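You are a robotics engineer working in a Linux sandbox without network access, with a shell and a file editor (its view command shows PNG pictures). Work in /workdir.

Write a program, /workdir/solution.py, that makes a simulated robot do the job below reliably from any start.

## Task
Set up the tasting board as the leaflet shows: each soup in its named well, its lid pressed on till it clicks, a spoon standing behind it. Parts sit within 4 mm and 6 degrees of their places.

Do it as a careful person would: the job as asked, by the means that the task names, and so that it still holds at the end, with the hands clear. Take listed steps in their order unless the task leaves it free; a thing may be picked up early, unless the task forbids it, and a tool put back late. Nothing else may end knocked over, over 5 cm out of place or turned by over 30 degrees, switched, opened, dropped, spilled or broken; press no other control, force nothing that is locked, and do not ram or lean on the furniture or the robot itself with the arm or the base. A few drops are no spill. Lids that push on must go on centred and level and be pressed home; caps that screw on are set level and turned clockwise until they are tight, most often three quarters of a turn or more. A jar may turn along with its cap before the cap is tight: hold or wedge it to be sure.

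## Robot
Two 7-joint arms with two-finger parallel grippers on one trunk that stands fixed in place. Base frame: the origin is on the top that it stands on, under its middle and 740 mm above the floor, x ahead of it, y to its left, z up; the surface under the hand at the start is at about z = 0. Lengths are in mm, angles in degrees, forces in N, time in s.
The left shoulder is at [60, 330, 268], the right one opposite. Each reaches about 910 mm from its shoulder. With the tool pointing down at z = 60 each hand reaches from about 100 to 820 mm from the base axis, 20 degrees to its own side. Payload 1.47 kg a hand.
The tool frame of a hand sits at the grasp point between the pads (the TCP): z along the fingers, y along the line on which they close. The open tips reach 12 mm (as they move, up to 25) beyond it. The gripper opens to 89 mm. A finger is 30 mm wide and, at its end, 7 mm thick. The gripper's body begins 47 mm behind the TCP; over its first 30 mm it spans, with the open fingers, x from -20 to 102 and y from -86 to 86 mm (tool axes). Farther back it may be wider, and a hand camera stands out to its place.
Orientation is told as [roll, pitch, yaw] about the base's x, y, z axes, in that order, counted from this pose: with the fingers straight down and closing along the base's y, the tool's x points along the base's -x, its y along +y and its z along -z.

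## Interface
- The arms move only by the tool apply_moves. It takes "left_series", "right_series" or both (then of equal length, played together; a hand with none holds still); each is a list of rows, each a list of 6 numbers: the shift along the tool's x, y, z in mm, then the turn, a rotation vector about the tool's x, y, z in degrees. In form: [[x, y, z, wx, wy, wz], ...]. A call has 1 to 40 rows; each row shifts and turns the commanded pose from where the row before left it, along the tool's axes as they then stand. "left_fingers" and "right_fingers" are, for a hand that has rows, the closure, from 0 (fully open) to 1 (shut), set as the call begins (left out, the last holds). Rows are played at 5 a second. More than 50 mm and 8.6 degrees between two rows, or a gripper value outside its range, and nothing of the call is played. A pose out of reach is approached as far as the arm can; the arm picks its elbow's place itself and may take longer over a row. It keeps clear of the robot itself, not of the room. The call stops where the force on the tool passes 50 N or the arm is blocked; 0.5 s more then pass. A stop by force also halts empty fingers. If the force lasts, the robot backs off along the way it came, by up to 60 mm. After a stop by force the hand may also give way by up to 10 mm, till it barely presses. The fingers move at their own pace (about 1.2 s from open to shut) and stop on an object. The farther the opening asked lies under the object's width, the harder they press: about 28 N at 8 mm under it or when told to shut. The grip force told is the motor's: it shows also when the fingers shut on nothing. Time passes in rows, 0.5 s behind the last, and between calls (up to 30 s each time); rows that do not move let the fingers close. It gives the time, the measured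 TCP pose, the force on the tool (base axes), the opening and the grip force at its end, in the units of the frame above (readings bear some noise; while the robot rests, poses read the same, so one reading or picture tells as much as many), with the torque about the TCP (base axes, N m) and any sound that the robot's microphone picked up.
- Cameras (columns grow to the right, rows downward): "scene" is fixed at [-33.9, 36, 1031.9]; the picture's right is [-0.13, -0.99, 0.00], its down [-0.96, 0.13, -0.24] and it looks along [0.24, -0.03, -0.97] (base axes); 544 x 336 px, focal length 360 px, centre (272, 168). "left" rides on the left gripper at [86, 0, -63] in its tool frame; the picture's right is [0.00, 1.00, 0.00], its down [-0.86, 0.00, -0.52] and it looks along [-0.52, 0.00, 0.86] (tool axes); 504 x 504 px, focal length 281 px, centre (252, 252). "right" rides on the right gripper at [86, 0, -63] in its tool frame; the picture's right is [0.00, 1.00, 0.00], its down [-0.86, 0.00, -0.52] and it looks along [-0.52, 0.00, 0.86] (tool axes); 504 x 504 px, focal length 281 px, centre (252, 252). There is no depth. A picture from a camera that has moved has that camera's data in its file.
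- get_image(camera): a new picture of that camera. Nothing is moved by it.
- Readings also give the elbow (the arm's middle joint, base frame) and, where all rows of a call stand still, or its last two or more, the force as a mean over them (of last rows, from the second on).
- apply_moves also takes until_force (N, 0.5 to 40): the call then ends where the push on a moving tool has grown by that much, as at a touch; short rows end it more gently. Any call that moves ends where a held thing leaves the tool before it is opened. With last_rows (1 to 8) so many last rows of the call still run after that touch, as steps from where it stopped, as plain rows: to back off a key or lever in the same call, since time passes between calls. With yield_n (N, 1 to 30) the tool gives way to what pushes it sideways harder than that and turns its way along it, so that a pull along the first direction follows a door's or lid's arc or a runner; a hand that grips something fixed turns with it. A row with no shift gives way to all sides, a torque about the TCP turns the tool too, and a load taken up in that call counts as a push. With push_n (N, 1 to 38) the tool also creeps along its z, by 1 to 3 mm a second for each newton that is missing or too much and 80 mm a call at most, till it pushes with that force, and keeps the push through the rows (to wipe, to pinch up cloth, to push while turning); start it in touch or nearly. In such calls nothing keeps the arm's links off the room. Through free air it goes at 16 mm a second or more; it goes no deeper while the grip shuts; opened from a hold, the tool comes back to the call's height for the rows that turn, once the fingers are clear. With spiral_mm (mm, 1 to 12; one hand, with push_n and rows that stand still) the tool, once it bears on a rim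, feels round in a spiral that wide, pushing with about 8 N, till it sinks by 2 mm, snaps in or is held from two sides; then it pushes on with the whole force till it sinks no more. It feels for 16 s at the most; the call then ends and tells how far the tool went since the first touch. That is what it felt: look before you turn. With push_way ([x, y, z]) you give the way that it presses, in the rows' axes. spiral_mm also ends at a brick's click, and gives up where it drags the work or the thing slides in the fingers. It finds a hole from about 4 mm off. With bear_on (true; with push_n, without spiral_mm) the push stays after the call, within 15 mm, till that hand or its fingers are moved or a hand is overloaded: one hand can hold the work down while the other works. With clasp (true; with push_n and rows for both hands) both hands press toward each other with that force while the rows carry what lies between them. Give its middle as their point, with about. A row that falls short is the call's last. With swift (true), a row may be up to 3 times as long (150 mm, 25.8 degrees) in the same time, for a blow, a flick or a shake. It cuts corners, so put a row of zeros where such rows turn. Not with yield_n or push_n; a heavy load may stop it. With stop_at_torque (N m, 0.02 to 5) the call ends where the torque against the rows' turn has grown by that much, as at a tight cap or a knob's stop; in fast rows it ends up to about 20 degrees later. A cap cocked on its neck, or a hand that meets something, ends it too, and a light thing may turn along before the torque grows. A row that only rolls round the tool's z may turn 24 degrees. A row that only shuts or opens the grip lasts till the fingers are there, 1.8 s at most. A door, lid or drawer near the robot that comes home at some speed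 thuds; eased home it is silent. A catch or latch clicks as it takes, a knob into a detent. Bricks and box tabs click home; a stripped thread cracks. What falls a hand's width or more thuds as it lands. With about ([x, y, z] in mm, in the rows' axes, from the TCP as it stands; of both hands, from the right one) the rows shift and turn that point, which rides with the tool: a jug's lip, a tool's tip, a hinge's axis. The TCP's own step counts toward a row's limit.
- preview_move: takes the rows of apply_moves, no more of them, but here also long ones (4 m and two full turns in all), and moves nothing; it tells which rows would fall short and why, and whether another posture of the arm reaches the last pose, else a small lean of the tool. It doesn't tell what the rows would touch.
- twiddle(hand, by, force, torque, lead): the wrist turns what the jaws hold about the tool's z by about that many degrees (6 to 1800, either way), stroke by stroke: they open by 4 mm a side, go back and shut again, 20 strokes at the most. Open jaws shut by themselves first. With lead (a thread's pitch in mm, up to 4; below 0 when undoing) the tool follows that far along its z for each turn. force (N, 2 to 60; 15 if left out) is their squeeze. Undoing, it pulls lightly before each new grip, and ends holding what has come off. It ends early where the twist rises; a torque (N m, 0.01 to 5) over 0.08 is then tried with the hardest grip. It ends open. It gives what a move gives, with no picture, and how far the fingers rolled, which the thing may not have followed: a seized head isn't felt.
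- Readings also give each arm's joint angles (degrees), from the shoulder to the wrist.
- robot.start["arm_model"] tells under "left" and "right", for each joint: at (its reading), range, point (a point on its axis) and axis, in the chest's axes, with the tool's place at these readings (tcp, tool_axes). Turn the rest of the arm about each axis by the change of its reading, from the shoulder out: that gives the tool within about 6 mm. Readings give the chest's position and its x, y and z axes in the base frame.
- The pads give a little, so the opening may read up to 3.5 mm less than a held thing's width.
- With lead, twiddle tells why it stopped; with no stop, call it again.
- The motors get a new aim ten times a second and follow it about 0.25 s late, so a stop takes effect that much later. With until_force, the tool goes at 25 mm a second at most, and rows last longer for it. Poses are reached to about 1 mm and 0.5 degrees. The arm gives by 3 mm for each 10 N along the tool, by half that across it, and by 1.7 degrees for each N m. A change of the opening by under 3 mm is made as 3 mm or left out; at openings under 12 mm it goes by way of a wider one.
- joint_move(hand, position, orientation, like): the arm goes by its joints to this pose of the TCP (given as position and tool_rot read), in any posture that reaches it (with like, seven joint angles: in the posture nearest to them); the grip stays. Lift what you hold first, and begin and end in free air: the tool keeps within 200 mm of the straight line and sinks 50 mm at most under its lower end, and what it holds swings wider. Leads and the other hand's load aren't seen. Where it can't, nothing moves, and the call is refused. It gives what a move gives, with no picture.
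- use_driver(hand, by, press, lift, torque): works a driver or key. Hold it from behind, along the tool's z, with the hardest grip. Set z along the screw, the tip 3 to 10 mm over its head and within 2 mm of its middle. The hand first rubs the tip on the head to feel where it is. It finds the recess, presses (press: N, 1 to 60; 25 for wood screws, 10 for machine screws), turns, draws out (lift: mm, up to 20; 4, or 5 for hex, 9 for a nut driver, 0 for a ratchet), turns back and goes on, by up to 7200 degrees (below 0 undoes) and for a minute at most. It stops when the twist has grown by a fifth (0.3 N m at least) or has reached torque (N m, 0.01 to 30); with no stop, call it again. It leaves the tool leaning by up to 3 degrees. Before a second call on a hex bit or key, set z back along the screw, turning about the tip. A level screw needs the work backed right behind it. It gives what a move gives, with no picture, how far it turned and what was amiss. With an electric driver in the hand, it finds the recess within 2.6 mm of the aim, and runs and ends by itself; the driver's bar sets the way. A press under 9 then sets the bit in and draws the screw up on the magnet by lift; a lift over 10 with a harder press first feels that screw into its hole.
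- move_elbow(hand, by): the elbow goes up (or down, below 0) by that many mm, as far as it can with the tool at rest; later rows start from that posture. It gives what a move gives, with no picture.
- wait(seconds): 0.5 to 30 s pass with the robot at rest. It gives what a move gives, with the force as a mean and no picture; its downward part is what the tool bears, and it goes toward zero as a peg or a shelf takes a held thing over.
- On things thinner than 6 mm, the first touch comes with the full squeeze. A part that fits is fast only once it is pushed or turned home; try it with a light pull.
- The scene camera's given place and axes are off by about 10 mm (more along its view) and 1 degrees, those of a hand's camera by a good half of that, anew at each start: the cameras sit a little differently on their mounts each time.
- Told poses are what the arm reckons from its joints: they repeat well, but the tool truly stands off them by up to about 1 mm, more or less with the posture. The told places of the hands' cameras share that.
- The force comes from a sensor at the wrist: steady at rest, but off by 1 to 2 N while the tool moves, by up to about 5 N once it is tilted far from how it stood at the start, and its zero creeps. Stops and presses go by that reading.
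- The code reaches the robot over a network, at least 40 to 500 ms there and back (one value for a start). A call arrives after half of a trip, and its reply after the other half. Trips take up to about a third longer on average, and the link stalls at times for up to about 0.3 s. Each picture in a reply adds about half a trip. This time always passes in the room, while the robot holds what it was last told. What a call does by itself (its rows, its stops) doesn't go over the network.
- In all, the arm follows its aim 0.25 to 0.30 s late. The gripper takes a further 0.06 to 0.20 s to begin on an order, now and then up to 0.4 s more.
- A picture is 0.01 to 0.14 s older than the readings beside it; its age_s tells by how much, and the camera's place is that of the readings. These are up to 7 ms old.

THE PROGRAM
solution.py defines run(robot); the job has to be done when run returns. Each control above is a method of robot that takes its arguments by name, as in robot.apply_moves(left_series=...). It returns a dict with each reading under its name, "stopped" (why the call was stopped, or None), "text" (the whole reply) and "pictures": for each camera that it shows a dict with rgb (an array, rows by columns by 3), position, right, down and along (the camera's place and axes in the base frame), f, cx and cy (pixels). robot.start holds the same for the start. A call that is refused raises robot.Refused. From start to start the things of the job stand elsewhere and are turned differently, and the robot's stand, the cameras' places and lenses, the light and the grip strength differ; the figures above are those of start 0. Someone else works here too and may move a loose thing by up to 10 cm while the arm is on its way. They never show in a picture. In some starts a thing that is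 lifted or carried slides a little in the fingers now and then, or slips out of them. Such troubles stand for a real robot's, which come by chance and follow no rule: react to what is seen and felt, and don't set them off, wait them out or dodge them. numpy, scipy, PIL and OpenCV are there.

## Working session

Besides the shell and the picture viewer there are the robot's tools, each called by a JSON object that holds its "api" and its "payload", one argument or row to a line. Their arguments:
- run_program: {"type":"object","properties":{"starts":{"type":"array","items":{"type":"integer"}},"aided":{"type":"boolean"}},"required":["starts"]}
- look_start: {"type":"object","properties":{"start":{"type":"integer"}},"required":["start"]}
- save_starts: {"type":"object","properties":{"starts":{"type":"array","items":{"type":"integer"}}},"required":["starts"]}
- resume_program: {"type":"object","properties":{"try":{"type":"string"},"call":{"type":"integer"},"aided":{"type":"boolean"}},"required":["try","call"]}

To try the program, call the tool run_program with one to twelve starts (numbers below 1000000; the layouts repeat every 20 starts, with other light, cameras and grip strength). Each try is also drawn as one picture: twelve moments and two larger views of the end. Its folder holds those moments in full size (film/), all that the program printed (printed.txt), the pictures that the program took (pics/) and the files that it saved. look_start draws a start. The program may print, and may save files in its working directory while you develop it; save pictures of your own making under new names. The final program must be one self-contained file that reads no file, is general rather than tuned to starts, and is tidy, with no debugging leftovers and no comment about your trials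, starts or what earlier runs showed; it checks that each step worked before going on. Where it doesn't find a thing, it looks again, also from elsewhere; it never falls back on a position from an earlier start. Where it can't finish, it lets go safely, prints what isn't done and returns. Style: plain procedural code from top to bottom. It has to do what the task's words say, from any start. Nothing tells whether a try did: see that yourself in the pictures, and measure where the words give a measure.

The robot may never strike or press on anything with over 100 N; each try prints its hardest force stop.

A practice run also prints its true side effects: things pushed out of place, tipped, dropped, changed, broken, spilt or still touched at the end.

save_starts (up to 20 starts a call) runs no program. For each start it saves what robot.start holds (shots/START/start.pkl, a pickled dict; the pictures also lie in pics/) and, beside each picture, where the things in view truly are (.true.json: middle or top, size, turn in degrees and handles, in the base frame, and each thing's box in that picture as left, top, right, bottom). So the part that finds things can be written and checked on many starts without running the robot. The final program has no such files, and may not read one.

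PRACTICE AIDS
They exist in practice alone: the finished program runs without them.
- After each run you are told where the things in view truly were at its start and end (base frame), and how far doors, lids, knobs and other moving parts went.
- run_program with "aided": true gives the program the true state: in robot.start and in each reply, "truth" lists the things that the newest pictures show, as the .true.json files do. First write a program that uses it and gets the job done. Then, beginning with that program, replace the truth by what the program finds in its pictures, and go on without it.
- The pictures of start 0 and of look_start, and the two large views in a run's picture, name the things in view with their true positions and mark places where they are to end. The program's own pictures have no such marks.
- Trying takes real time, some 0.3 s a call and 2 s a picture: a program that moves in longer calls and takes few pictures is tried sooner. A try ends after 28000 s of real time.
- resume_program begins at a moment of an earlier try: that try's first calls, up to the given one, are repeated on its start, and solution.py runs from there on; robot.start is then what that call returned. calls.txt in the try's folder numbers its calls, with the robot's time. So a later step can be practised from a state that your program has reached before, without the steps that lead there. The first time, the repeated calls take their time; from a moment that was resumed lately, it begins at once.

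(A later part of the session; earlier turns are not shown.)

View /workdir/tmp/m0.png

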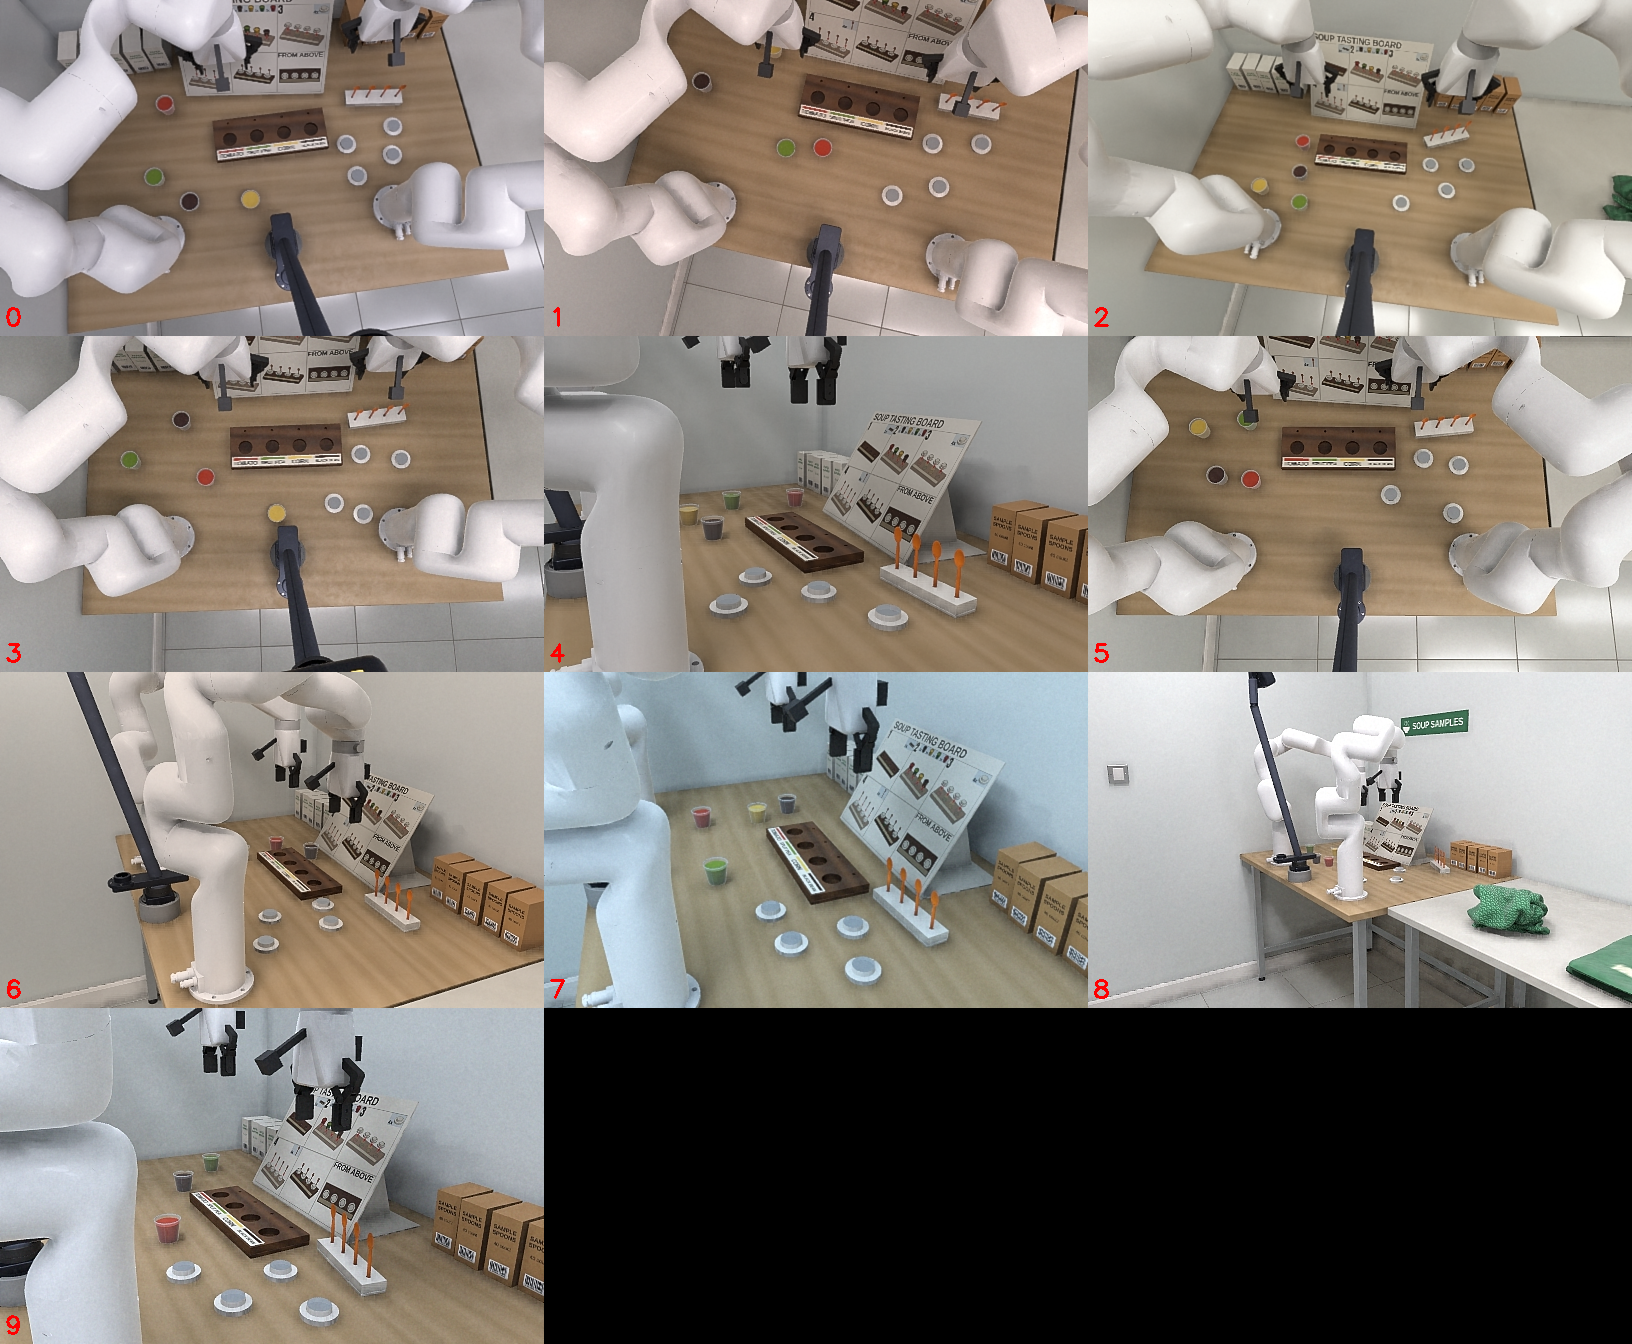

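View /workdir/tmp/m1.png

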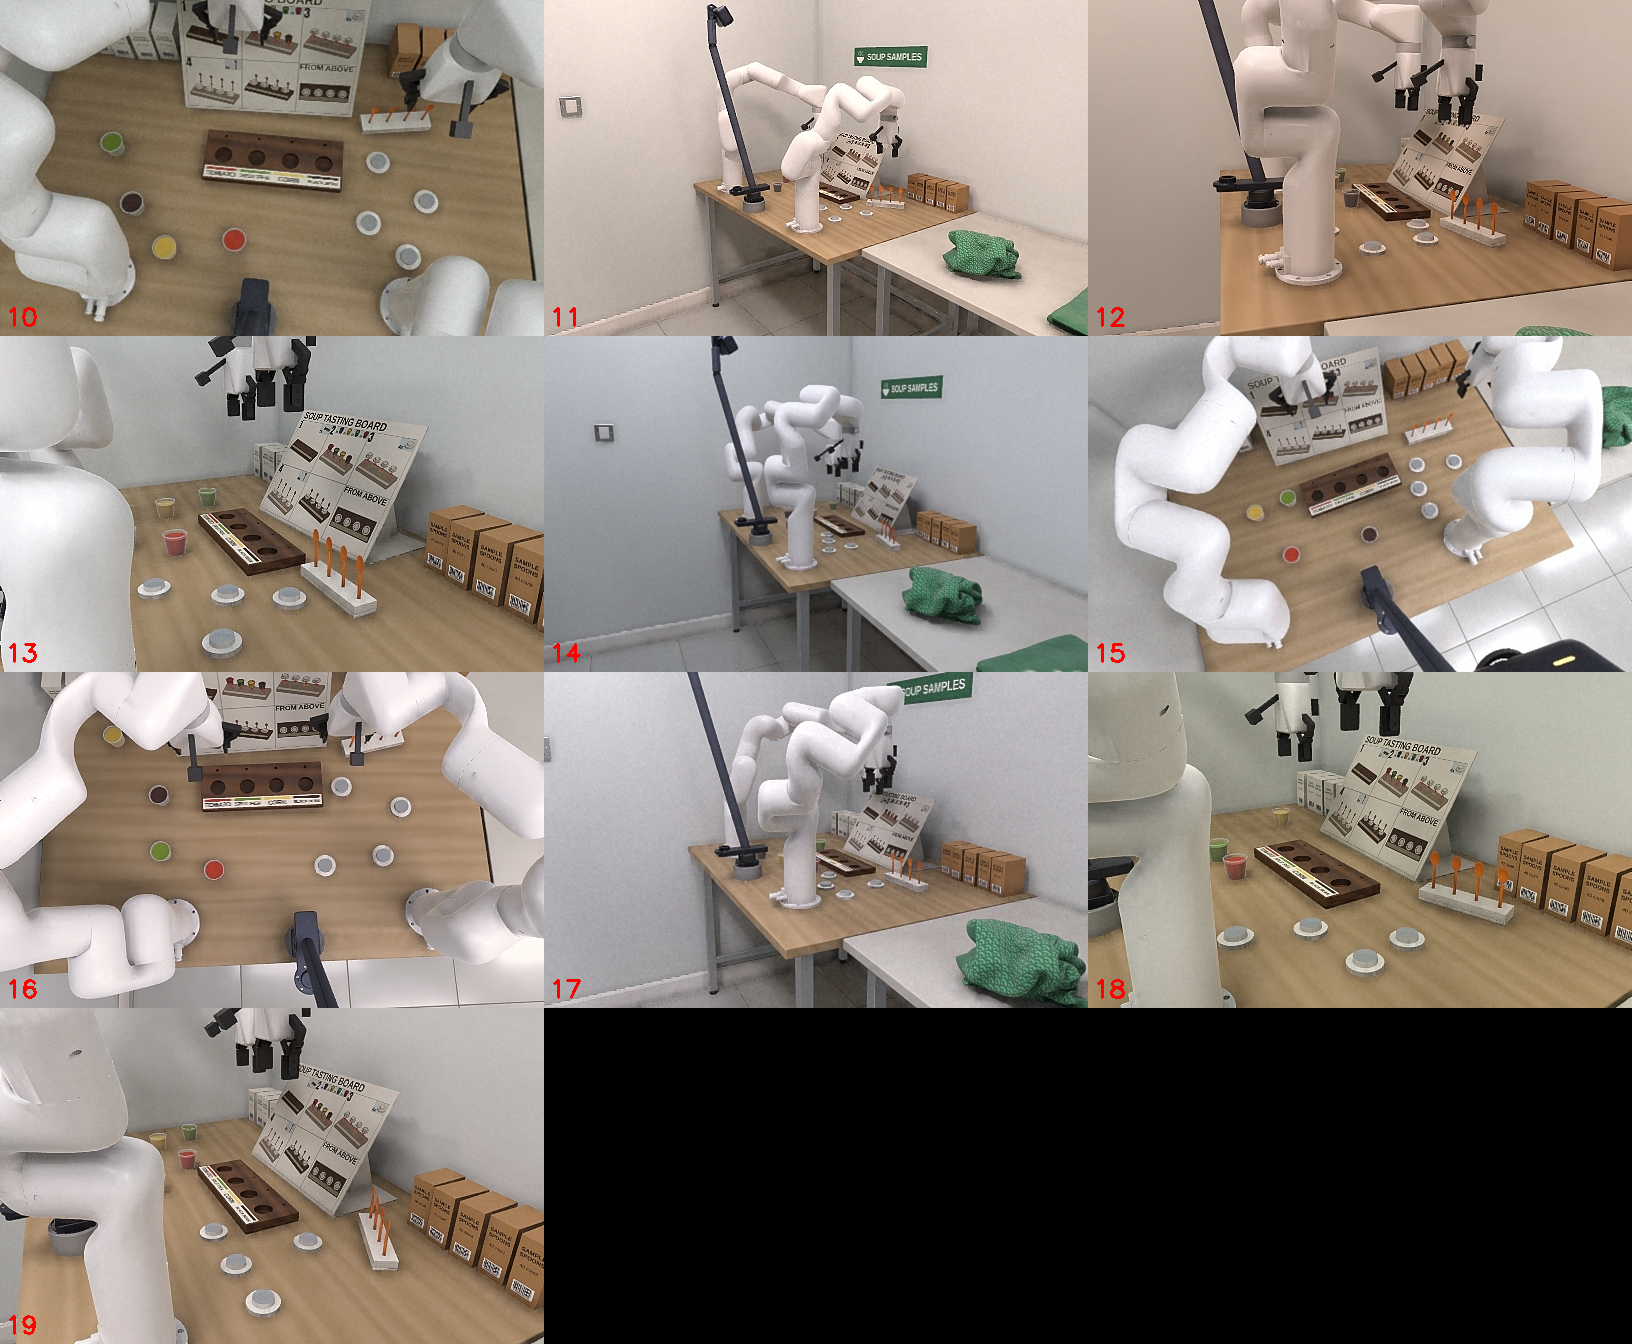

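```bash
cd /workdir; cat > tmp/lay.py <<'E'
import pickle, numpy as np, cv2, json, glob
rows=[]
tiles=[]
for i in range(20):
    T={}
    for c in ('scene','left','right'):
        for x in json.load(open(f'shots/{i}/pics/000_{c}.true.json'))['things']:
            T[(x['name'],tuple(x['centre']))]=x
    im=np.full((400,520,3),255,np.uint8)
    P=lambda x,y:(int(260-y*0.45),int(380-x*0.45))
    for x in T.values():
        c=x['centre'];a=np.radians(x['yaw']);s=x['size']
        if 'soup' in x['name'] or 'lid' in x['name']:
            col={'tomato':(0,0,255),'split':(0,180,0),'corn':(0,200,255),'black':(0,0,0),'dome':(150,150,150)}[x['name'].split()[0]]
            cv2.circle(im,P(*c[:2]),int(s[0]*.225),col,-1)
        else:
            u=np.array([np.cos(a),np.sin(a)])*s[0]/2;v=np.array([-np.sin(a),np.cos(a)])*s[1]/2
            pts=np.array([P(*(np.array(c[:2])+p*u+q*v)) for p,q in((1,1),(1,-1),(-1,-1),(-1,1))])
            cv2.polylines(im,[pts],True,(120,60,0),1)
    for y in (330,-330): cv2.circle(im,P(60,y),int(63*.45),(200,0,200),1)
    cv2.putText(im,str(i),(5,25),0,0.8,(0,0,255),2)
    cv2.rectangle(im,(0,0),(519,399),(0,0,0))
    tiles.append(im)
    b=[x for x in T.values() if x['name']=='tasting board'][0]
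    bc=np.array(b['centre'][:2])
    print(i,b['centre'],b['yaw'],'leaf',[( (np.array(x['centre'][:2])-bc).tolist(),x['yaw']) for x in T.values() if x['name']=='leaflet'],'block',[((np.array(x['centre'][:2])-bc).tolist(),x['yaw']) for x in T.values() if x['name']=='spoon block'])
    print('   cups',[x['centre'][:2] for x in T.values() if 'soup' in x['name']],'lids',[x['centre'][:2] for x in T.values() if 'lid' in x['name']])
cv2.imwrite('tmp/lay.png',np.vstack([np.hstack(tiles[r*4:r*4+4]) for r in range(5)]))
ims=[]
for i in range(12):
    s=pickle.load(open(f'shots/{i}/start.pkl','rb'))
    ims.append(s['pictures']['left']['rgb'][::-1,::-1,::-1])
cv2.imwrite('tmp/hl.png',np.vstack([np.hstack(ims[r*4:r*4+4]) for r in range(3)]))
E
python3 tmp/lay.py
```

```text
0 [319.0, -8.0, 12.0] -90.0 leaf [([234.0, 18.0], -96.0)] block [([77.0, -326.0], -96.0)]
   cups [[446.0, 288.0], [230.0, 331.0], [131.0, 73.0], [147.0, 239.0]] lids [[164.0, -241.0], [213.0, -355.0], [263.0, -228.0], [299.0, -376.0]]
1 [419.0, -8.0, 12.0] -90.0 leaf [([218.0, -18.0], -91.0)] block [([65.0, -305.0], -89.0)]
   cups [[275.0, 66.0], [253.0, 165.0], [534.0, 266.0], [389.0, 441.0]] lids [[191.0, -149.0], [242.0, -271.0], [359.0, -233.0], [387.0, -367.0]]
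2 [369.0, 42.0, 12.0] -90.0 leaf [([249.0, 10.0], -92.0)] block [([108.0, -312.0], -67.0)]
   cups [[380.0, 260.0], [150.0, 219.0], [191.0, 363.0], [257.0, 242.0]] lids [[197.0, -110.0], [262.0, -264.0], [356.0, -210.0], [370.0, -342.0]]Traceback (most recent call last):
  File "/workdir/tmp/lay.py", line 24, in <module>
    b=[x for x in T.values() if x['name']=='tasting board'][0]
      ~~~~~~~~~~~~~~~~~~~~~~~~~~~~~~~~~~~~~~~~~~~~~~~~~~~~~^^^
IndexError: list index out of range
```

View /workdir/tmp/lay.png

```text
The path /workdir/tmp/lay.png does not exist. Please provide a valid path.
```

View /workdir/tmp/hl.png

```text
The path /workdir/tmp/hl.png does not exist. Please provide a valid path.
```

```bash
cd /workdir; python3 - <<'E'
s=open('tmp/lay.py').read()
s=s.replace("b=[x for x in T.values() if x['name']=='tasting board'][0]","b=([x for x in T.values() if x['name']=='tasting board']+[{'centre':[0,0,0],'yaw':None}])[0]")
open('tmp/lay.py','w').write(s)
E
python3 tmp/lay.py; cat shots/3/pics/000_left.true.json | tr '{' '\n' | tail -8
```

```text
0 [319.0, -8.0, 12.0] -90.0 leaf [([234.0, 18.0], -96.0)] block [([77.0, -326.0], -96.0)]
   cups [[446.0, 288.0], [230.0, 331.0], [131.0, 73.0], [147.0, 239.0]] lids [[164.0, -241.0], [213.0, -355.0], [263.0, -228.0], [299.0, -376.0]]
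1 [419.0, -8.0, 12.0] -90.0 leaf [([218.0, -18.0], -91.0)] block [([65.0, -305.0], -89.0)]
   cups [[275.0, 66.0], [253.0, 165.0], [534.0, 266.0], [389.0, 441.0]] lids [[191.0, -149.0], [242.0, -271.0], [359.0, -233.0], [387.0, -367.0]]
2 [369.0, 42.0, 12.0] -90.0 leaf [([249.0, 10.0], -92.0)] block [([108.0, -312.0], -67.0)]
   cups [[380.0, 260.0], [150.0, 219.0], [191.0, 363.0], [257.0, 242.0]] lids [[197.0, -110.0], [262.0, -264.0], [356.0, -210.0], [370.0, -342.0]]
3 [0, 0, 0] None leaf [([582.0, -6.0], -89.0)] block [([399.0, -283.0], -84.0)]
   cups [[228.0, 227.0], [287.0, 447.0], [116.0, 27.0], [403.0, 298.0]] lids [[144.0, -143.0], [109.0, -225.0], [289.0, -231.0], [269.0, -349.0]]
4 [419.0, 42.0, 12.0] -90.0 leaf [([237.0, -20.0], -97.0)] block [([72.0, -328.0], -85.0)]
   cups [[551.0, 342.0], [381.0, 390.0], [242.0, 290.0], [265.0, 153.0]] lids [[268.0, -110.0], [195.0, -195.0], [338.0, -212.0], [387.0, -332.0]]
5 [369.0, 42.0, 12.0] -90.0 leaf [([242.0, -16.0], -94.0)] block [([66.0, -307.0], -84.0)]
   cups [[269.0, 285.0], [447.0, 307.0], [422.0, 444.0], [280.0, 382.0]] lids [[233.0, -108.0], [180.0, -285.0], [342.0, -205.0], [321.0, -307.0]]
6 [419.0, 92.0, 12.0] -90.0 leaf [([255.0, -5.0], -93.0)] block [([109.0, -319.0], -91.0)]
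   cups [[446.0, 307.0], [310.0, 271.0], [523.0, 197.0]] lids [[244.0, -130.0], [188.0, -242.0], [393.0, -125.0], [365.0, -217.0]]
7 [419.0, -8.0, 12.0] -90.0 leaf [([244.0, -16.0], -92.0)] block [([91.0, -267.0], -85.0)]
   cups [[216.0, 283.0], [202.0, -17.0], [360.0, 258.0], [455.0, 291.0]] lids [[277.0, -171.0], [284.0, -274.0], [401.0, -270.0], [369.0, -376.0]]
8 [419.0, 92.0, 12.0] -90.0 leaf [([197.0, 41.0], -89.0)] block [([190.0, -292.0], -115.0)]
   cups [[219.0, 148.0], [279.0, 486.0], [357.0, 335.0], [195.0, 238.0]] lids [[195.0, -90.0], [196.0, -174.0], [432.0, -131.0], [324.0, -257.0]]
9 [419.0, 92.0, 12.0] -90.0 leaf [([226.0, 13.0], -91.0)] block [([70.0, -276.0], -100.0)]
   cups [[250.0, 74.0], [501.0, 487.0], [372.0, 348.0]] lids [[233.0, -72.0], [269.0, -194.0], [378.0, -144.0], [369.0, -272.0]]
10 [369.0, -8.0, 12.0] -90.0 leaf [([231.0, 29.0], -88.0)] block [([134.0, -291.0], -80.0)]
   cups [[162.0, 59.0], [366.0, 377.0], [130.0, 207.0], [223.0, 299.0]] lids [[238.0, -239.0], [169.0, -329.0], [392.0, -260.0], [303.0, -373.0]]
11 [419.0, -8.0, 12.0] -90.0 leaf [([188.0, 28.0], -93.0)] block [([92.0, -308.0], -53.0)]
   cups [[369.0, 309.0], [438.0, 214.0], [474.0, 310.0], [237.0, 184.0]] lids [[244.0, -178.0], [204.0, -327.0], [343.0, -233.0], [360.0, -351.0]]
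12 [369.0, 92.0, 12.0] -90.0 leaf [([193.0, 36.0], -85.0)] block [([99.0, -310.0], -74.0)]
   cups [[299.0, 397.0], [254.0, 312.0], [258.0, 87.0]] lids [[142.0, -123.0], [209.0, -260.0], [367.0, -137.0], [344.0, -235.0]]
13 [419.0, 192.0, 12.0] -90.0 leaf [([235.0, -5.0], -84.0)] block [([53.0, -287.0], -89.0)]
   cups [[261.0, 197.0], [425.0, 493.0], [294.0, 441.0]] lids [[186.0, 47.0], [242.0, -156.0], [295.0, -33.0], [385.0, -87.0]]
14 [419.0, 92.0, 12.0] -90.0 leaf [([247.0, -28.0], -94.0)] block [([81.0, -330.0], -99.0)]
   cups [[565.0, 458.0], [394.0, 347.0], [262.0, 375.0]] lids [[277.0, -111.0], [224.0, -232.0], [309.0, -19.0], [333.0, -218.0]]
15 [0, 0, 0] None leaf [([619.0, -55.0], -94.0)] block [([456.0, -396.0], -93.0)]
   cups [[207.0, 201.0], [391.0, 155.0], [382.0, 270.0], [176.0, -48.0]] lids [[184.0, -271.0], [270.0, -270.0], [353.0, -302.0], [315.0, -429.0]]
16 [419.0, 92.0, 12.0] -90.0 leaf [([204.0, 27.0], -88.0)] block [([117.0, -315.0], -79.0)]
   cups [[191.0, 223.0], [245.0, 361.0], [575.0, 494.0], [398.0, 367.0]] lids [[194.0, -68.0], [214.0, -224.0], [412.0, -128.0], [347.0, -286.0]]
17 [369.0, -8.0, 12.0] -90.0 leaf [([229.0, -3.0], -90.0)] block [([76.0, -325.0], -86.0)]
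   cups [[238.0, -45.0], [411.0, 242.0], [178.0, 95.0], [130.0, 224.0]] lids [[191.0, -242.0], [204.0, -349.0], [254.0, -142.0], [348.0, -302.0]]
18 [419.0, -8.0, 12.0] -90.0 leaf [([257.0, 40.0], -92.0)] block [([156.0, -300.0], -72.0)]
   cups [[277.0, 63.0], [281.0, 186.0], [532.0, 373.0]] lids [[181.0, -186.0], [312.0, -358.0], [295.0, -227.0], [406.0, -342.0]]
19 [369.0, 42.0, 12.0] -90.0 leaf [([226.0, 25.0], -89.0)] block [([157.0, -308.0], -118.0)]
   cups [[297.0, 265.0], [369.0, 487.0], [256.0, 440.0]] lids [[249.0, -92.0], [249.0, -214.0], [403.0, -208.0], [251.0, -323.0]]
"name": "dome lid", "centre": [144.0, -143.0, 9.0], "size": [57.0, 57.0, 18.0], "yaw": 76.0, "tilt": 0, "foot_top_z": [0.0, 18.0]}, 
"name": "dome lid", "centre": [109.0, -225.0, 9.0], "size": [57.0, 57.0, 18.0], "yaw": 81.0, "tilt": 0, "foot_top_z": [0.0, 18.0]}, 
"name": "dome lid", "centre": [289.0, -231.0, 9.0], "size": [57.0, 57.0, 18.0], "yaw": 83.0, "tilt": 0, "foot_top_z": [0.0, 18.0]}, 
"name": "dome lid", "centre": [269.0, -349.0, 9.0], "size": [57.0, 57.0, 18.0], "yaw": 65.0, "tilt": 0, "foot_top_z": [0.0, 18.0]}, 
"name": "spoon block", "centre": [399.0, -283.0, 11.0], "size": [170.0, 44.0, 22.0], "yaw": -84.0, "tilt": 0, "foot_top_z": [0.0, 22.0], "box": [0, 156, 32, 194]}, 
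"name": "spoon carton", "centre": [633.0, -308.0, 58.0], "size": [52.0, 90.0, 115.0], "yaw": -88.0, "tilt": 0, "foot_top_z": [0.0, 115.0], "box": [0, 284, 17, 323]}, 
"name": "leaflet", "centre": [582.0, -6.0, 133.0], "size": [420.0, 193.0, 265.0], "yaw": -89.0, "tilt": 0, "foot_top_z": [0.0, 265.0], "box": [0, 231, 333, 475]}, 
"name": "spoon carton", "centre": [627.0, -368.0, 58.0], "size": [52.0, 90.0, 115.0], "yaw": -91.0, "tilt": 0, "foot_top_z": [0.0, 115.0]}]}
```

View /workdir/tmp/lay.png

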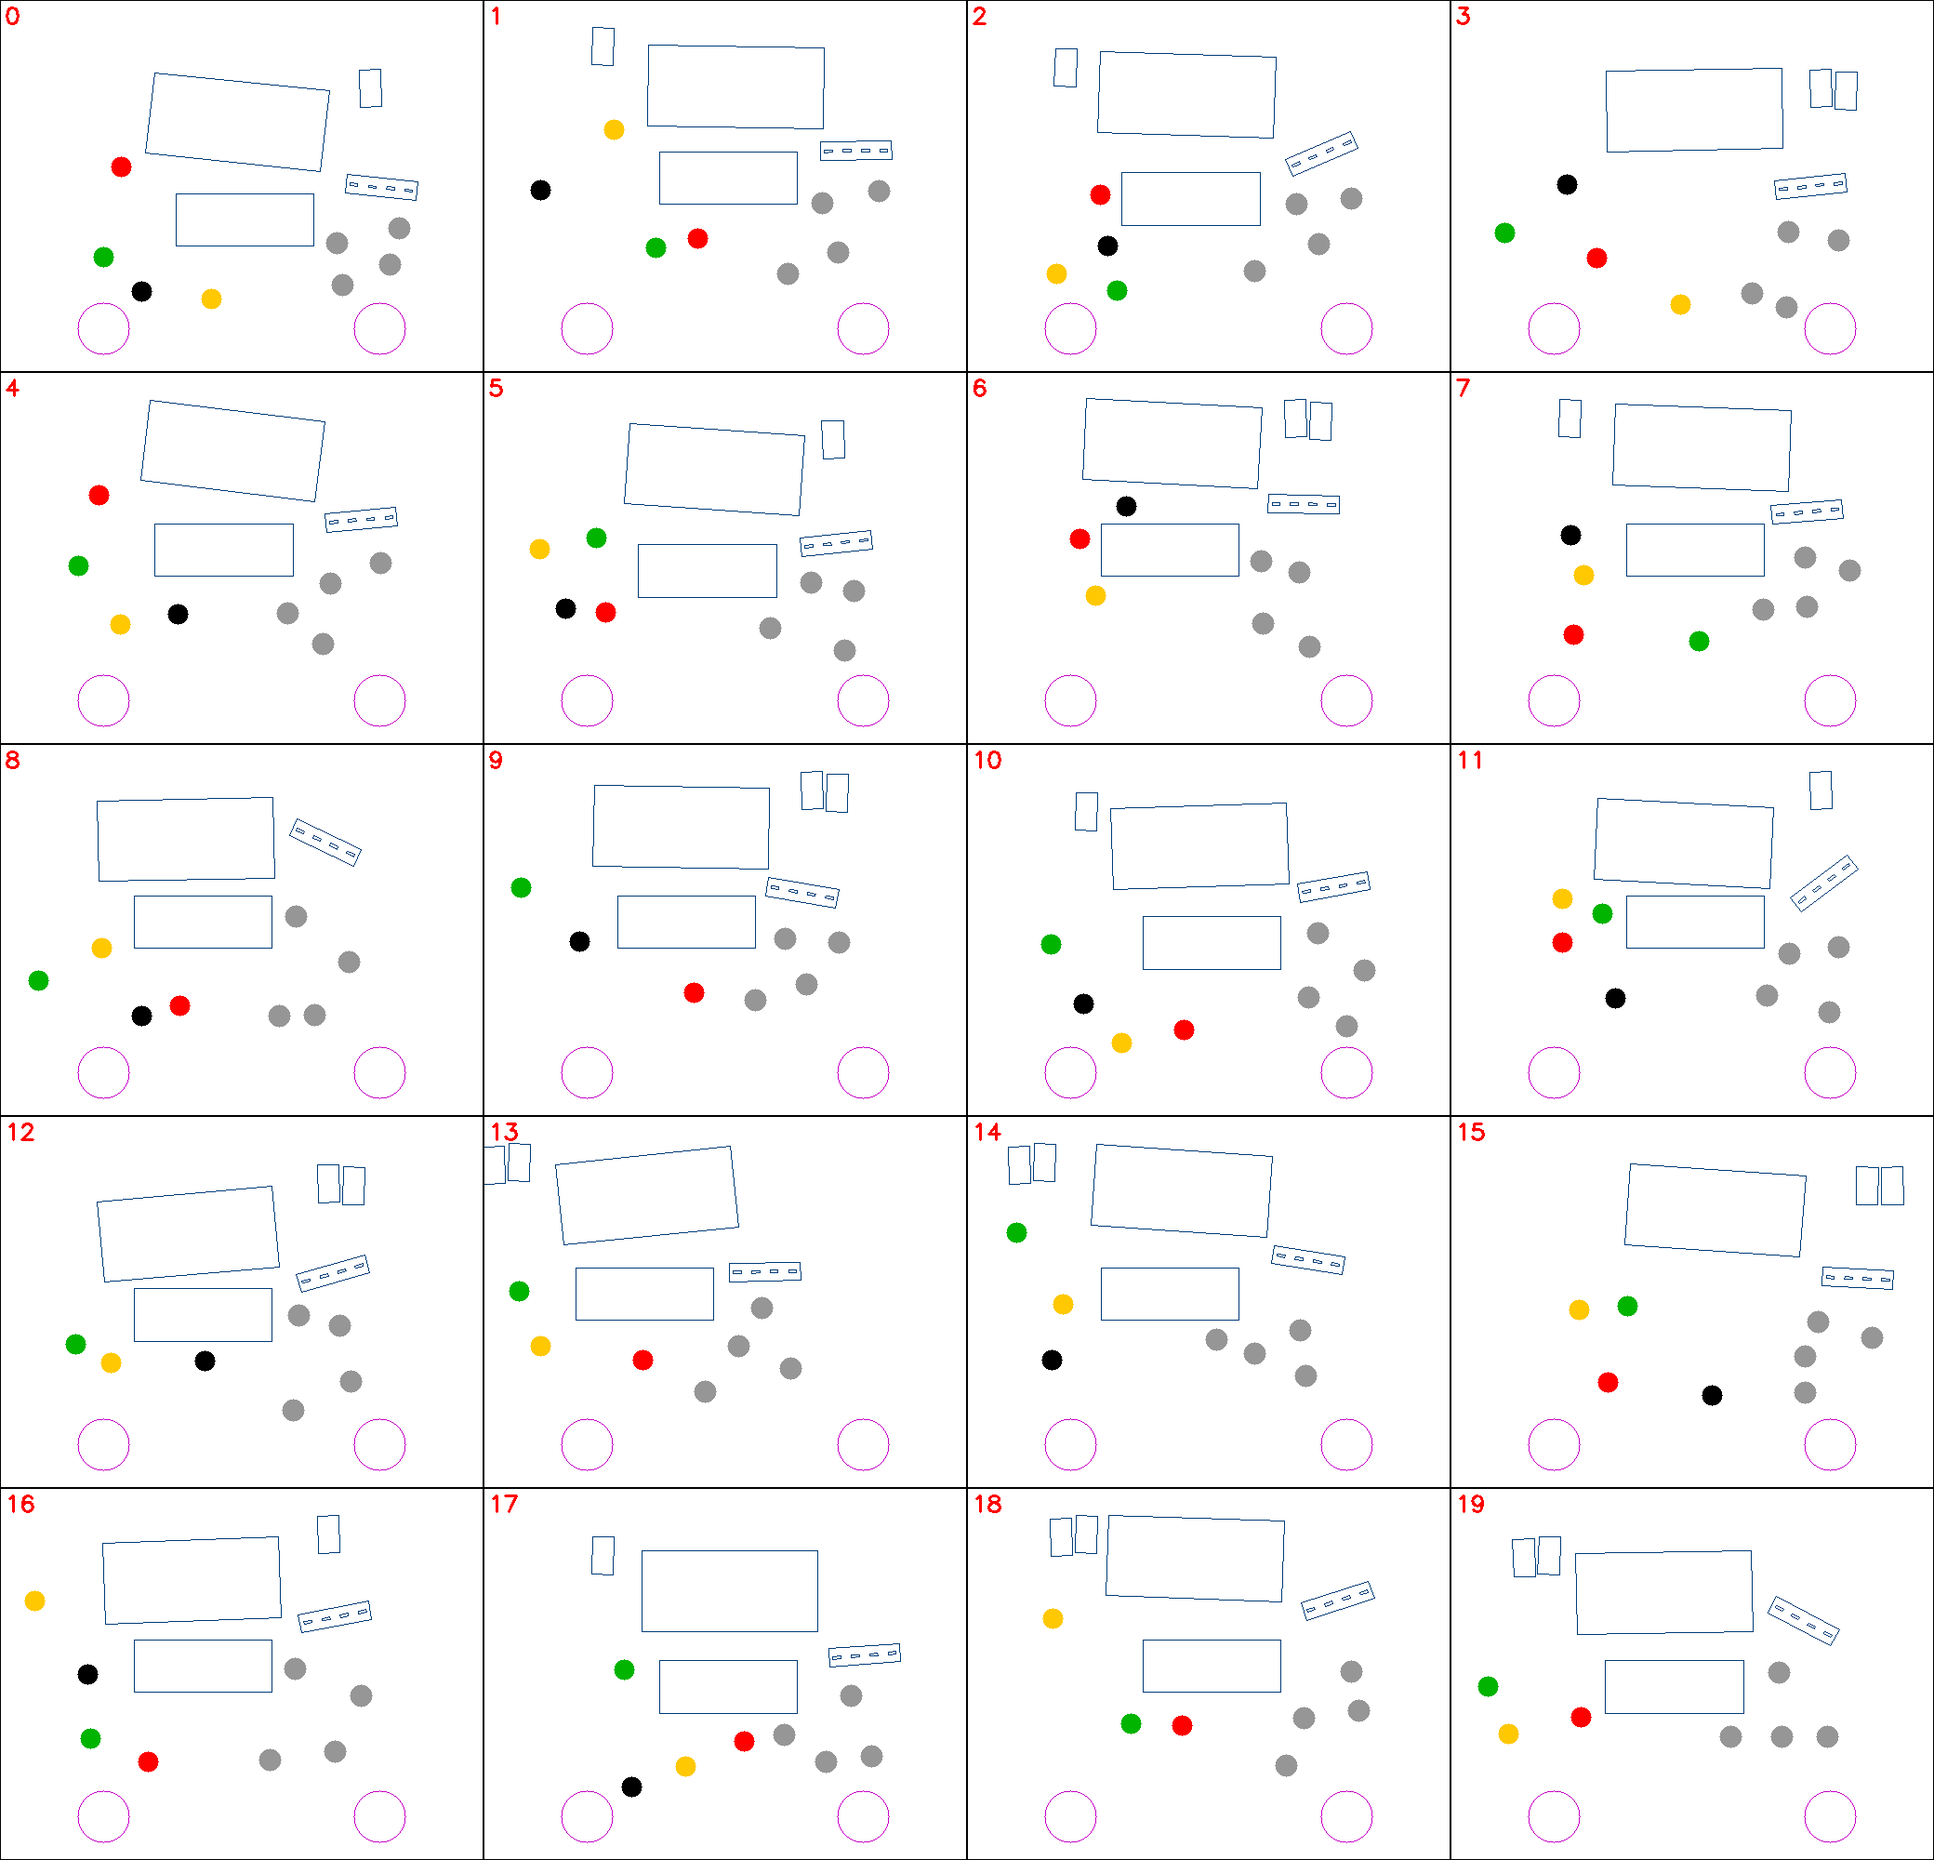

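View /workdir/tmp/hl.png

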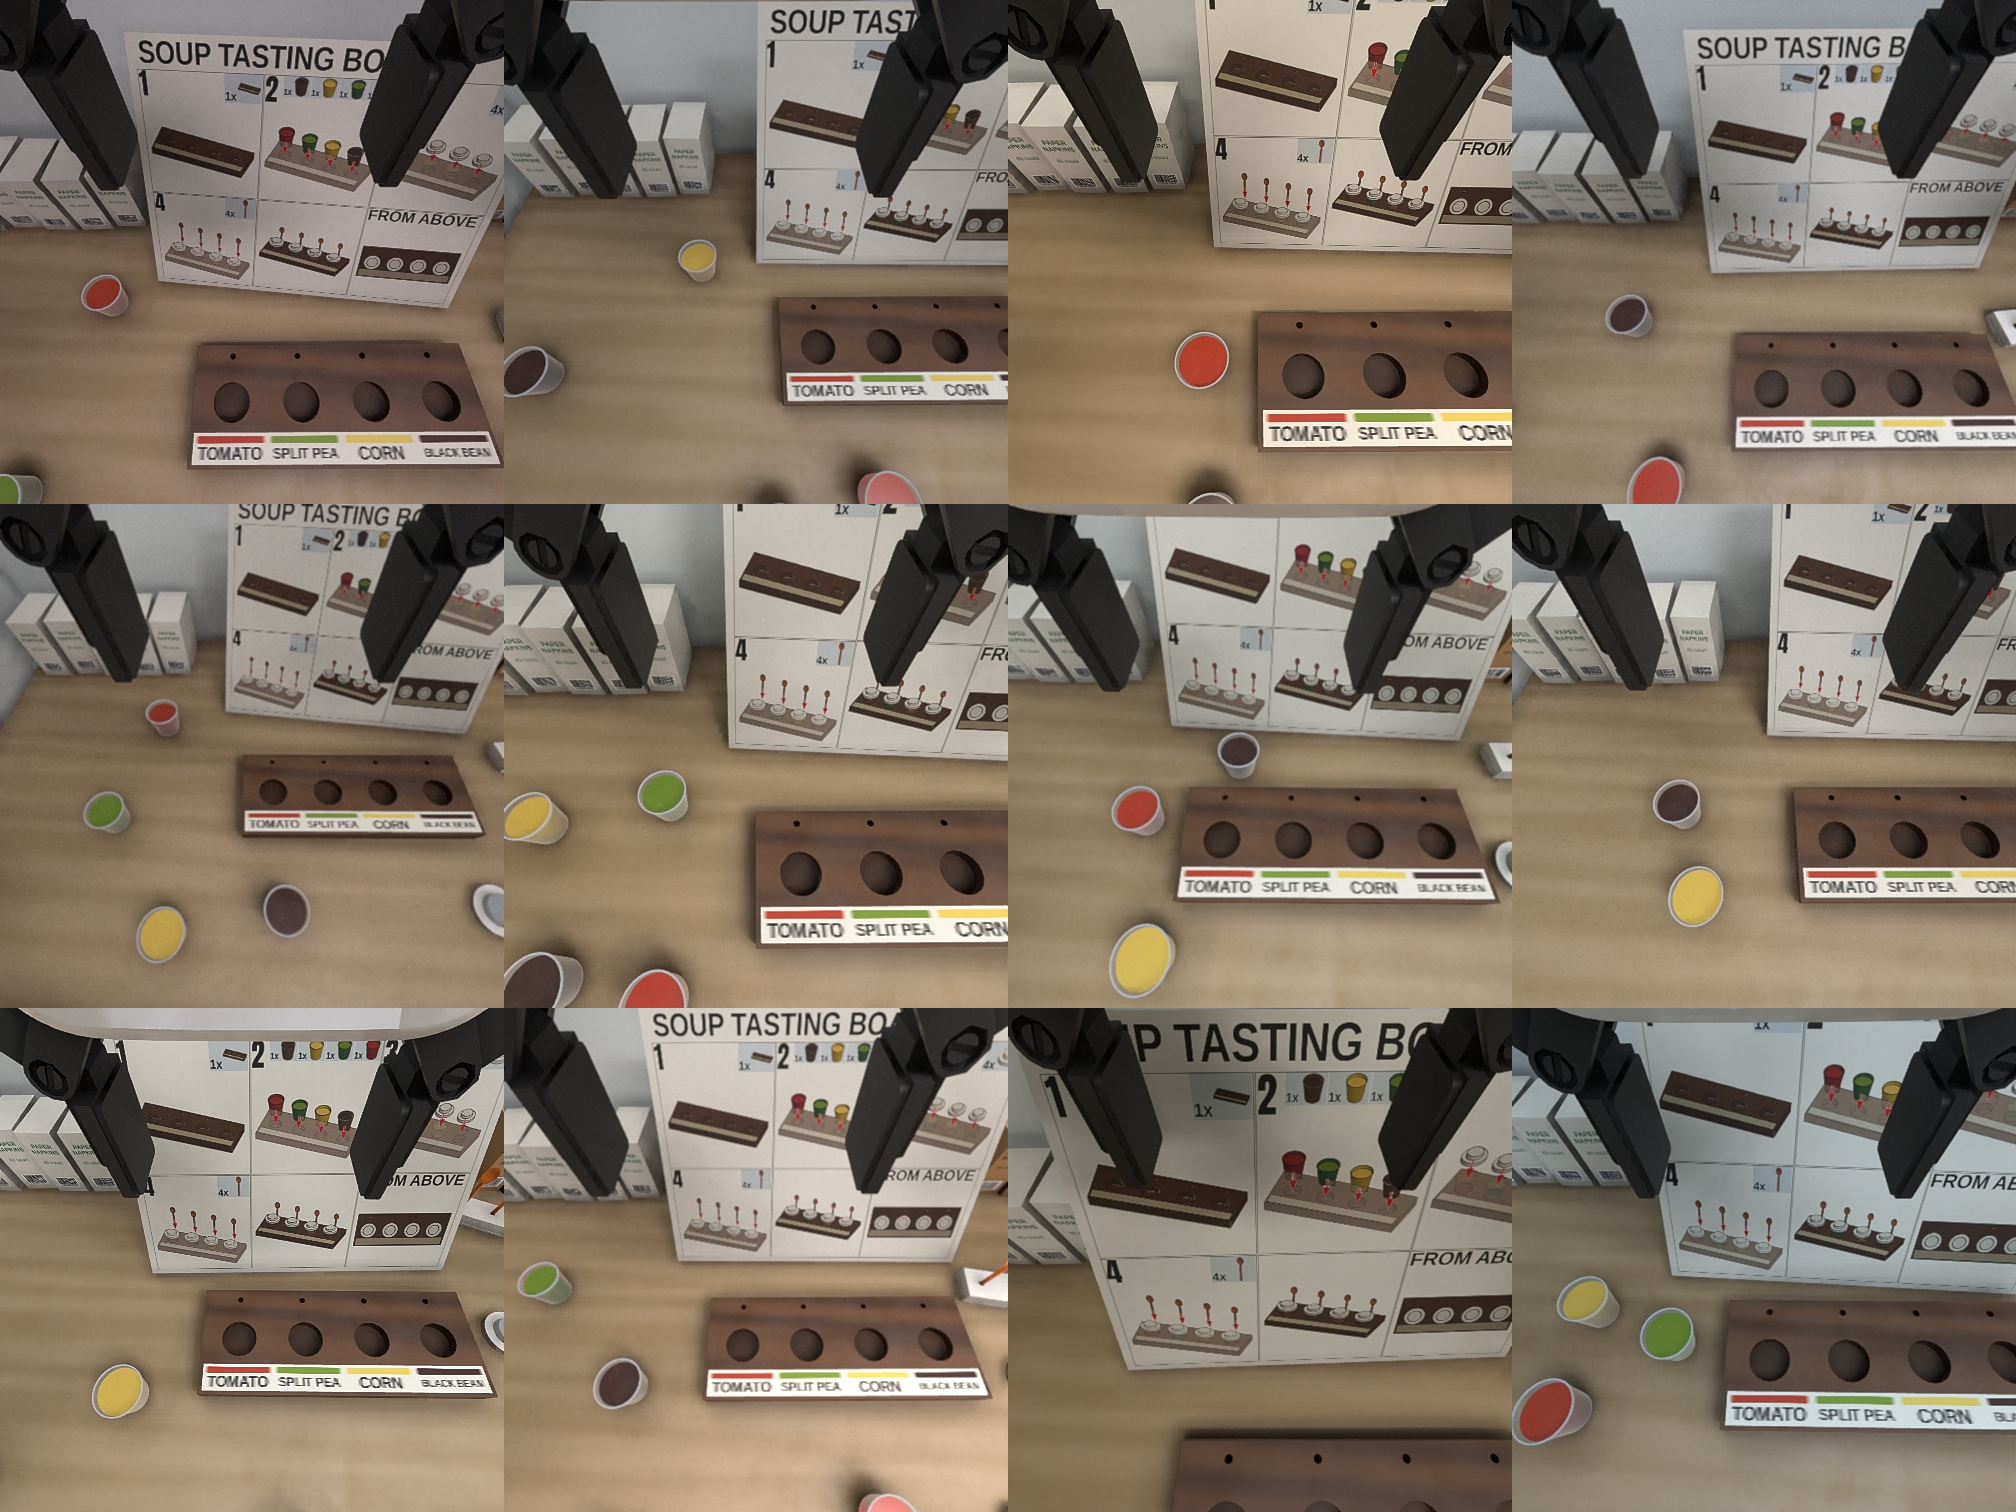

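```bash
cd /workdir; cat > tmp/lib0.py <<'E'
import numpy as np, pickle, cv2
from scipy.spatial.transform import Rotation as Rot
R0=np.diag([-1.,1,-1])
S={}
def rot(r): return Rot.from_euler('xyz',r,degrees=True).as_matrix()@R0
def pose(h): return np.array(S['r'][h+'_position']),rot(S['r'][h+'_tool_rot'])
def rows(p,R,p1,R1,step=40,astep=7):
    rv=Rot.from_matrix(R.T@R1).as_rotvec()
    n=int(max(1,np.ceil(np.linalg.norm(p1-p)/step),np.ceil(np.degrees(np.linalg.norm(rv))/astep)))
    out=[];Rc=R
    for i in range(n):
        out.append([*(Rc.T@(p1-p)/n),*np.degrees(rv/n)]);Rc=Rc@Rot.from_rotvec(rv/n).as_matrix()
    return [[float(v) for v in r] for r in out]
def go(h,p1,r=(0,0,0),f=None,step=40,show=True,**kw):
    robot=S['robot']
    p,R=pose(h)
    rr=rows(p,R,np.array(p1,float),rot(r),step)
    for i in range(0,len(rr),40):
        a={h+'_series':rr[i:i+40]}
        if f is not None:a[h+'_fingers']=f
        S['r']=robot.apply_moves(**a,**kw)
        if S['r']['stopped']:break
    r=S['r']
    if show: print(h,np.round(p1,1),'->',r[h+'_position'],r[h+'_tool_rot'],'F',r[h+'_ft_force'],'w',r[h+'_gripper_width'],r[h+'_gripper_force'],'t',r['t'],r['stopped'],list(r['pictures']),[l for l in r['text'].split('\n') if not l.startswith(('left_','right_','chest','t:'))])
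    return r
N=[0]
def snap(c,name):
    r=S['robot'].get_image(camera=c)
    p=r['pictures'][c]
    pickle.dump({'pic':p,'r':{k:v for k,v in S['r'].items() if k!='pictures'},'truth':r.get('truth')},open(f'{name}.pkl','wb'))
    cv2.imwrite(f'{name}.png',p['rgb'][::-1,::-1,::-1] if c!='scene' else p['rgb'][:,:,::-1])
    return r
E
cat tmp/lib0.py > solution.py; cat >> solution.py <<'E'
def run(robot):
    S['robot']=robot;S['r']=robot.start
    print(robot.start['truth'])
    r=go('left',[400,250,300]); print(r['text']); print(r.keys())
    r=snap('left','e0'); print(r['text']); print(r.keys())
    go('right',[400,-60,260],(0,-10,0),f=1)
    snap('right','leaf1')
    go('right',[430,-90,170],(0,-20,0))
    snap('right','leaf2')
    go('right',[430,10,170],(0,-20,0))
    snap('right','leaf3')
    go('right',[430,100,170],(0,-20,0))
    snap('right','leaf4')
    go('right',[350,-60,200],(0,0,0),f=0)
    go('right',[358,-45,60],(0,0,0))
    snap('right','hole1')
    go('right',[314,-45,50],(0,0,0))
    snap('right','well1')
    go('right',[314,-45,150],(0,0,0))
    go('right',[263,-228,150],(0,0,0))
    snap('right','lid1')
    go('right',[263,-228,60],(0,0,0))
    snap('right','lid2')
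    go('right',[263,-228,150],(0,0,0))
    go('right',[398,-312,150],(0,0,0))
    snap('right','spoon1')
    go('right',[340,-312,80],(0,0,0))
    snap('right','spoon2')
    go('right',[360,-312,80],(0,-30,0))
    snap('right','spoon3')
    go('right',[360,-312,200],(0,0,0))
    go('right',[398,-312,200],(0,0,-90))
    go('right',[398,-312,130],(0,0,-90))
    snap('right','spoon4')
    go('left',[446,288,120])
    snap('left','cup1')
    go('left',[446,288,70])
    snap('left','cup2')
    go('left',[370,288,70])
    go('left',[390,288,40],(0,-35,0))
    snap('left','cup3')
    go('left',[390,288,200],(0,0,0))
    print(robot.preview_move(left_series=[[200,0,0,0,0,0],[50,-50,0,0,0,0],[0,0,150,0,0,0]]))
E
```

```text
(no output)
```

{"api": "run_program", "payload": {
  "starts": [0],
  "aided": true
}}

```text
start 0: the program ran to its end; ended at 47 s after 40 calls; force stops 0; side effects: none; picture: runs/004_start0/film.png
truly, at the start (base frame, mm): tomato soup sample middle [446.0, 288.0, 23.0], turned 51.0 degrees; split pea soup sample middle [230.0, 331.0, 23.0], turned 7.0 degrees; corn soup sample middle [131.0, 73.0, 23.0], turned -131.0 degrees; black bean soup sample middle [147.0, 239.0, 23.0], turned 91.0 degrees; tasting spoon middle [403.0, -268.0, 52.0], turned -96.0 degrees; tasting spoon middle [398.0, -312.0, 52.0], turned -96.0 degrees; tasting spoon middle [394.0, -356.0, 52.0], turned -96.0 degrees; tasting spoon middle [389.0, -399.0, 52.0], turned -96.0 degrees; dome lid middle [164.0, -241.0, 9.0], turned 83.0 degrees; dome lid middle [213.0, -355.0, 9.0], turned 88.0 degrees; dome lid middle [263.0, -228.0, 9.0], turned 61.0 degrees; dome lid middle [299.0, -376.0, 9.0], turned 91.0 degrees; leaflet middle [553.0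, 10.0, 133.0], turned -96.0 degrees; spoon block middle [396.0, -334.0, 11.0], turned -96.0 degrees; tasting board middle [319.0, -8.0, 12.0], turned -90.0 degrees; spoon carton middle [633.0, -308.0, 58.0], turned -88.0 degrees
truly, at the end (base frame, mm): tomato soup sample middle [446.0, 288.0, 23.0], turned 51.0 degrees; split pea soup sample middle [230.0, 331.0, 23.0], turned 7.0 degrees; corn soup sample middle [131.0, 73.0, 23.0], turned -131.0 degrees; black bean soup sample middle [147.0, 239.0, 23.0], turned 91.0 degrees; tasting spoon middle [403.0, -268.0, 52.0], turned -96.0 degrees; tasting spoon middle [398.0, -312.0, 52.0], turned -96.0 degrees; tasting spoon middle [394.0, -356.0, 52.0], turned -96.0 degrees; tasting spoon middle [389.0, -399.0, 52.0], turned -96.0 degrees; dome lid middle [164.0, -241.0, 9.0], turned 83.0 degrees; dome lid middle [213.0, -355.0, 9.0], turned 88.0 degrees; dome lid middle [263.0, -228.0, 9.0], turned 61.0 degrees; dome lid middle [299.0, -376.0, 9.0], turned 91.0 degrees; spoon block middle [396.0, -334.0, 11.0], turned -96.0 degrees; spoon carton middle [633.0, -308.0, 58.0], turned -88.0 degrees; spoon carton middle [627.0, -368.0, 58.0], turned -91.0 degrees; napkin carton middle [633.0, 292.0, 58.0], turned -92.0 degrees
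hand would fall short': "row 1, 2, 3 (row 1: the arm would meet the robot's body; short by 62.0 mm and 0.0 degrees; no clear posture reaches the last pose from here; it does with the tool turned by [0.0, 15.0, 0.0] degrees about the base axes)", 'truth': [{'name': 'tomato soup sample', 'centre': [446.0, 288.0, 23.0], 'size': [51.0, 51.0, 45.0], 'yaw': 51.0, 'tilt': 0, 'foot_top_z': [0.0, 45.0]}, {'name': 'split pea soup sample', 'centre': [230.0, 331.0, 23.0], 'size': [51.0, 51.0, 45.0], 'yaw': 7.0, 'tilt': 0, 'foot_top_z': [0.0, 45.0]}, {'name': 'corn soup sample', 'centre': [131.0, 73.0, 23.0], 'size': [51.0, 51.0, 45.0], 'yaw': -131.0, 'tilt': 0, 'foot_top_z': [0.0, 45.0]}, {'name': 'black bean soup sample', 'centre': [147.0, 239.0, 23.0], 'size': [51.0, 51.0, 45.0], 'yaw': 91.0, 'tilt': 0, 'foot_top_z': [0.0, 45.0]}, {'name': 'tasting spoon', 'centre': [403.0, -268.0, 52.0], 'size': [19.0, 6.0, 91.0], 'yaw': -96.0, 'tilt': 0, 'foot_top_z': [6.0, 97.0]}, {'name': 'tasting spoon', 'centre': [398.0, -312.0, 52.0], 'size': [19.0, 6.0, 91.0], 'yaw': -96.0, 'tilt': 0, 'foot_top_z': [6.0, 97.0]}, {'name': 'tasting spoon', 'centre': [394.0, -356.0, 52.0], 'size': [19.0, 6.0, 91.0], 'yaw': -96.0, 'tilt': 0, 'foot_top_z': [6.0, 97.0]}, {'name': 'tasting spoon', 'centre': [389.0, -399.0, 52.0], 'size': [19.0, 6.0, 91.0], 'yaw': -96.0, 'tilt': 0, 'foot_top_z': [6.0, 97.0]}, {'name': 'dome lid', 'centre': [164.0, -241.0, 9.0], 'size': [57.0, 57.0, 18.0], 'yaw': 83.0, 'tilt': 0, 'foot_top_z': [0.0, 18.0]}, {'name': 'dome lid', 'centre': [213.0, -355.0, 9.0], 'size': [57.0, 57.0, 18.0], 'yaw': 88.0, 'tilt': 0, 'foot_top_z': [0.0, 18.0]}, {'name': 'dome lid', 'centre': [263.0, -228.0, 9.0], 'size': [57.0, 57.0, 18.0], 'yaw': 61.0, 'tilt': 0, 'foot_top_z': [0.0, 18.0]}, {'name': 'dome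 lid', 'centre': [299.0, -376.0, 9.0], 'size': [57.0, 57.0, 18.0], 'yaw': 91.0, 'tilt': 0, 'foot_top_z': [0.0, 18.0]}, {'name': 'spoon block', 'centre': [396.0, -334.0, 11.0], 'size': [170.0, 44.0, 22.0], 'yaw': -96.0, 'tilt': 0, 'foot_top_z': [0.0, 22.0]}, {'name': 'spoon carton', 'centre': [633.0, -308.0, 58.0], 'size': [52.0, 90.0, 115.0], 'yaw': -88.0, 'tilt': 0, 'foot_top_z': [0.0, 115.0]}, {'name': 'spoon carton', 'centre': [627.0, -368.0, 58.0], 'size': [52.0, 90.0, 115.0], 'yaw': -91.0, 'tilt': 0, 'foot_top_z': [0.0, 115.0]}, {'name': 'napkin carton', 'centre': [633.0, 292.0, 58.0], 'size': [52.0, 90.0, 115.0], 'yaw': -92.0, 'tilt': 0, 'foot_top_z': [0.0, 115.0]}], 'pictures': {}}
```

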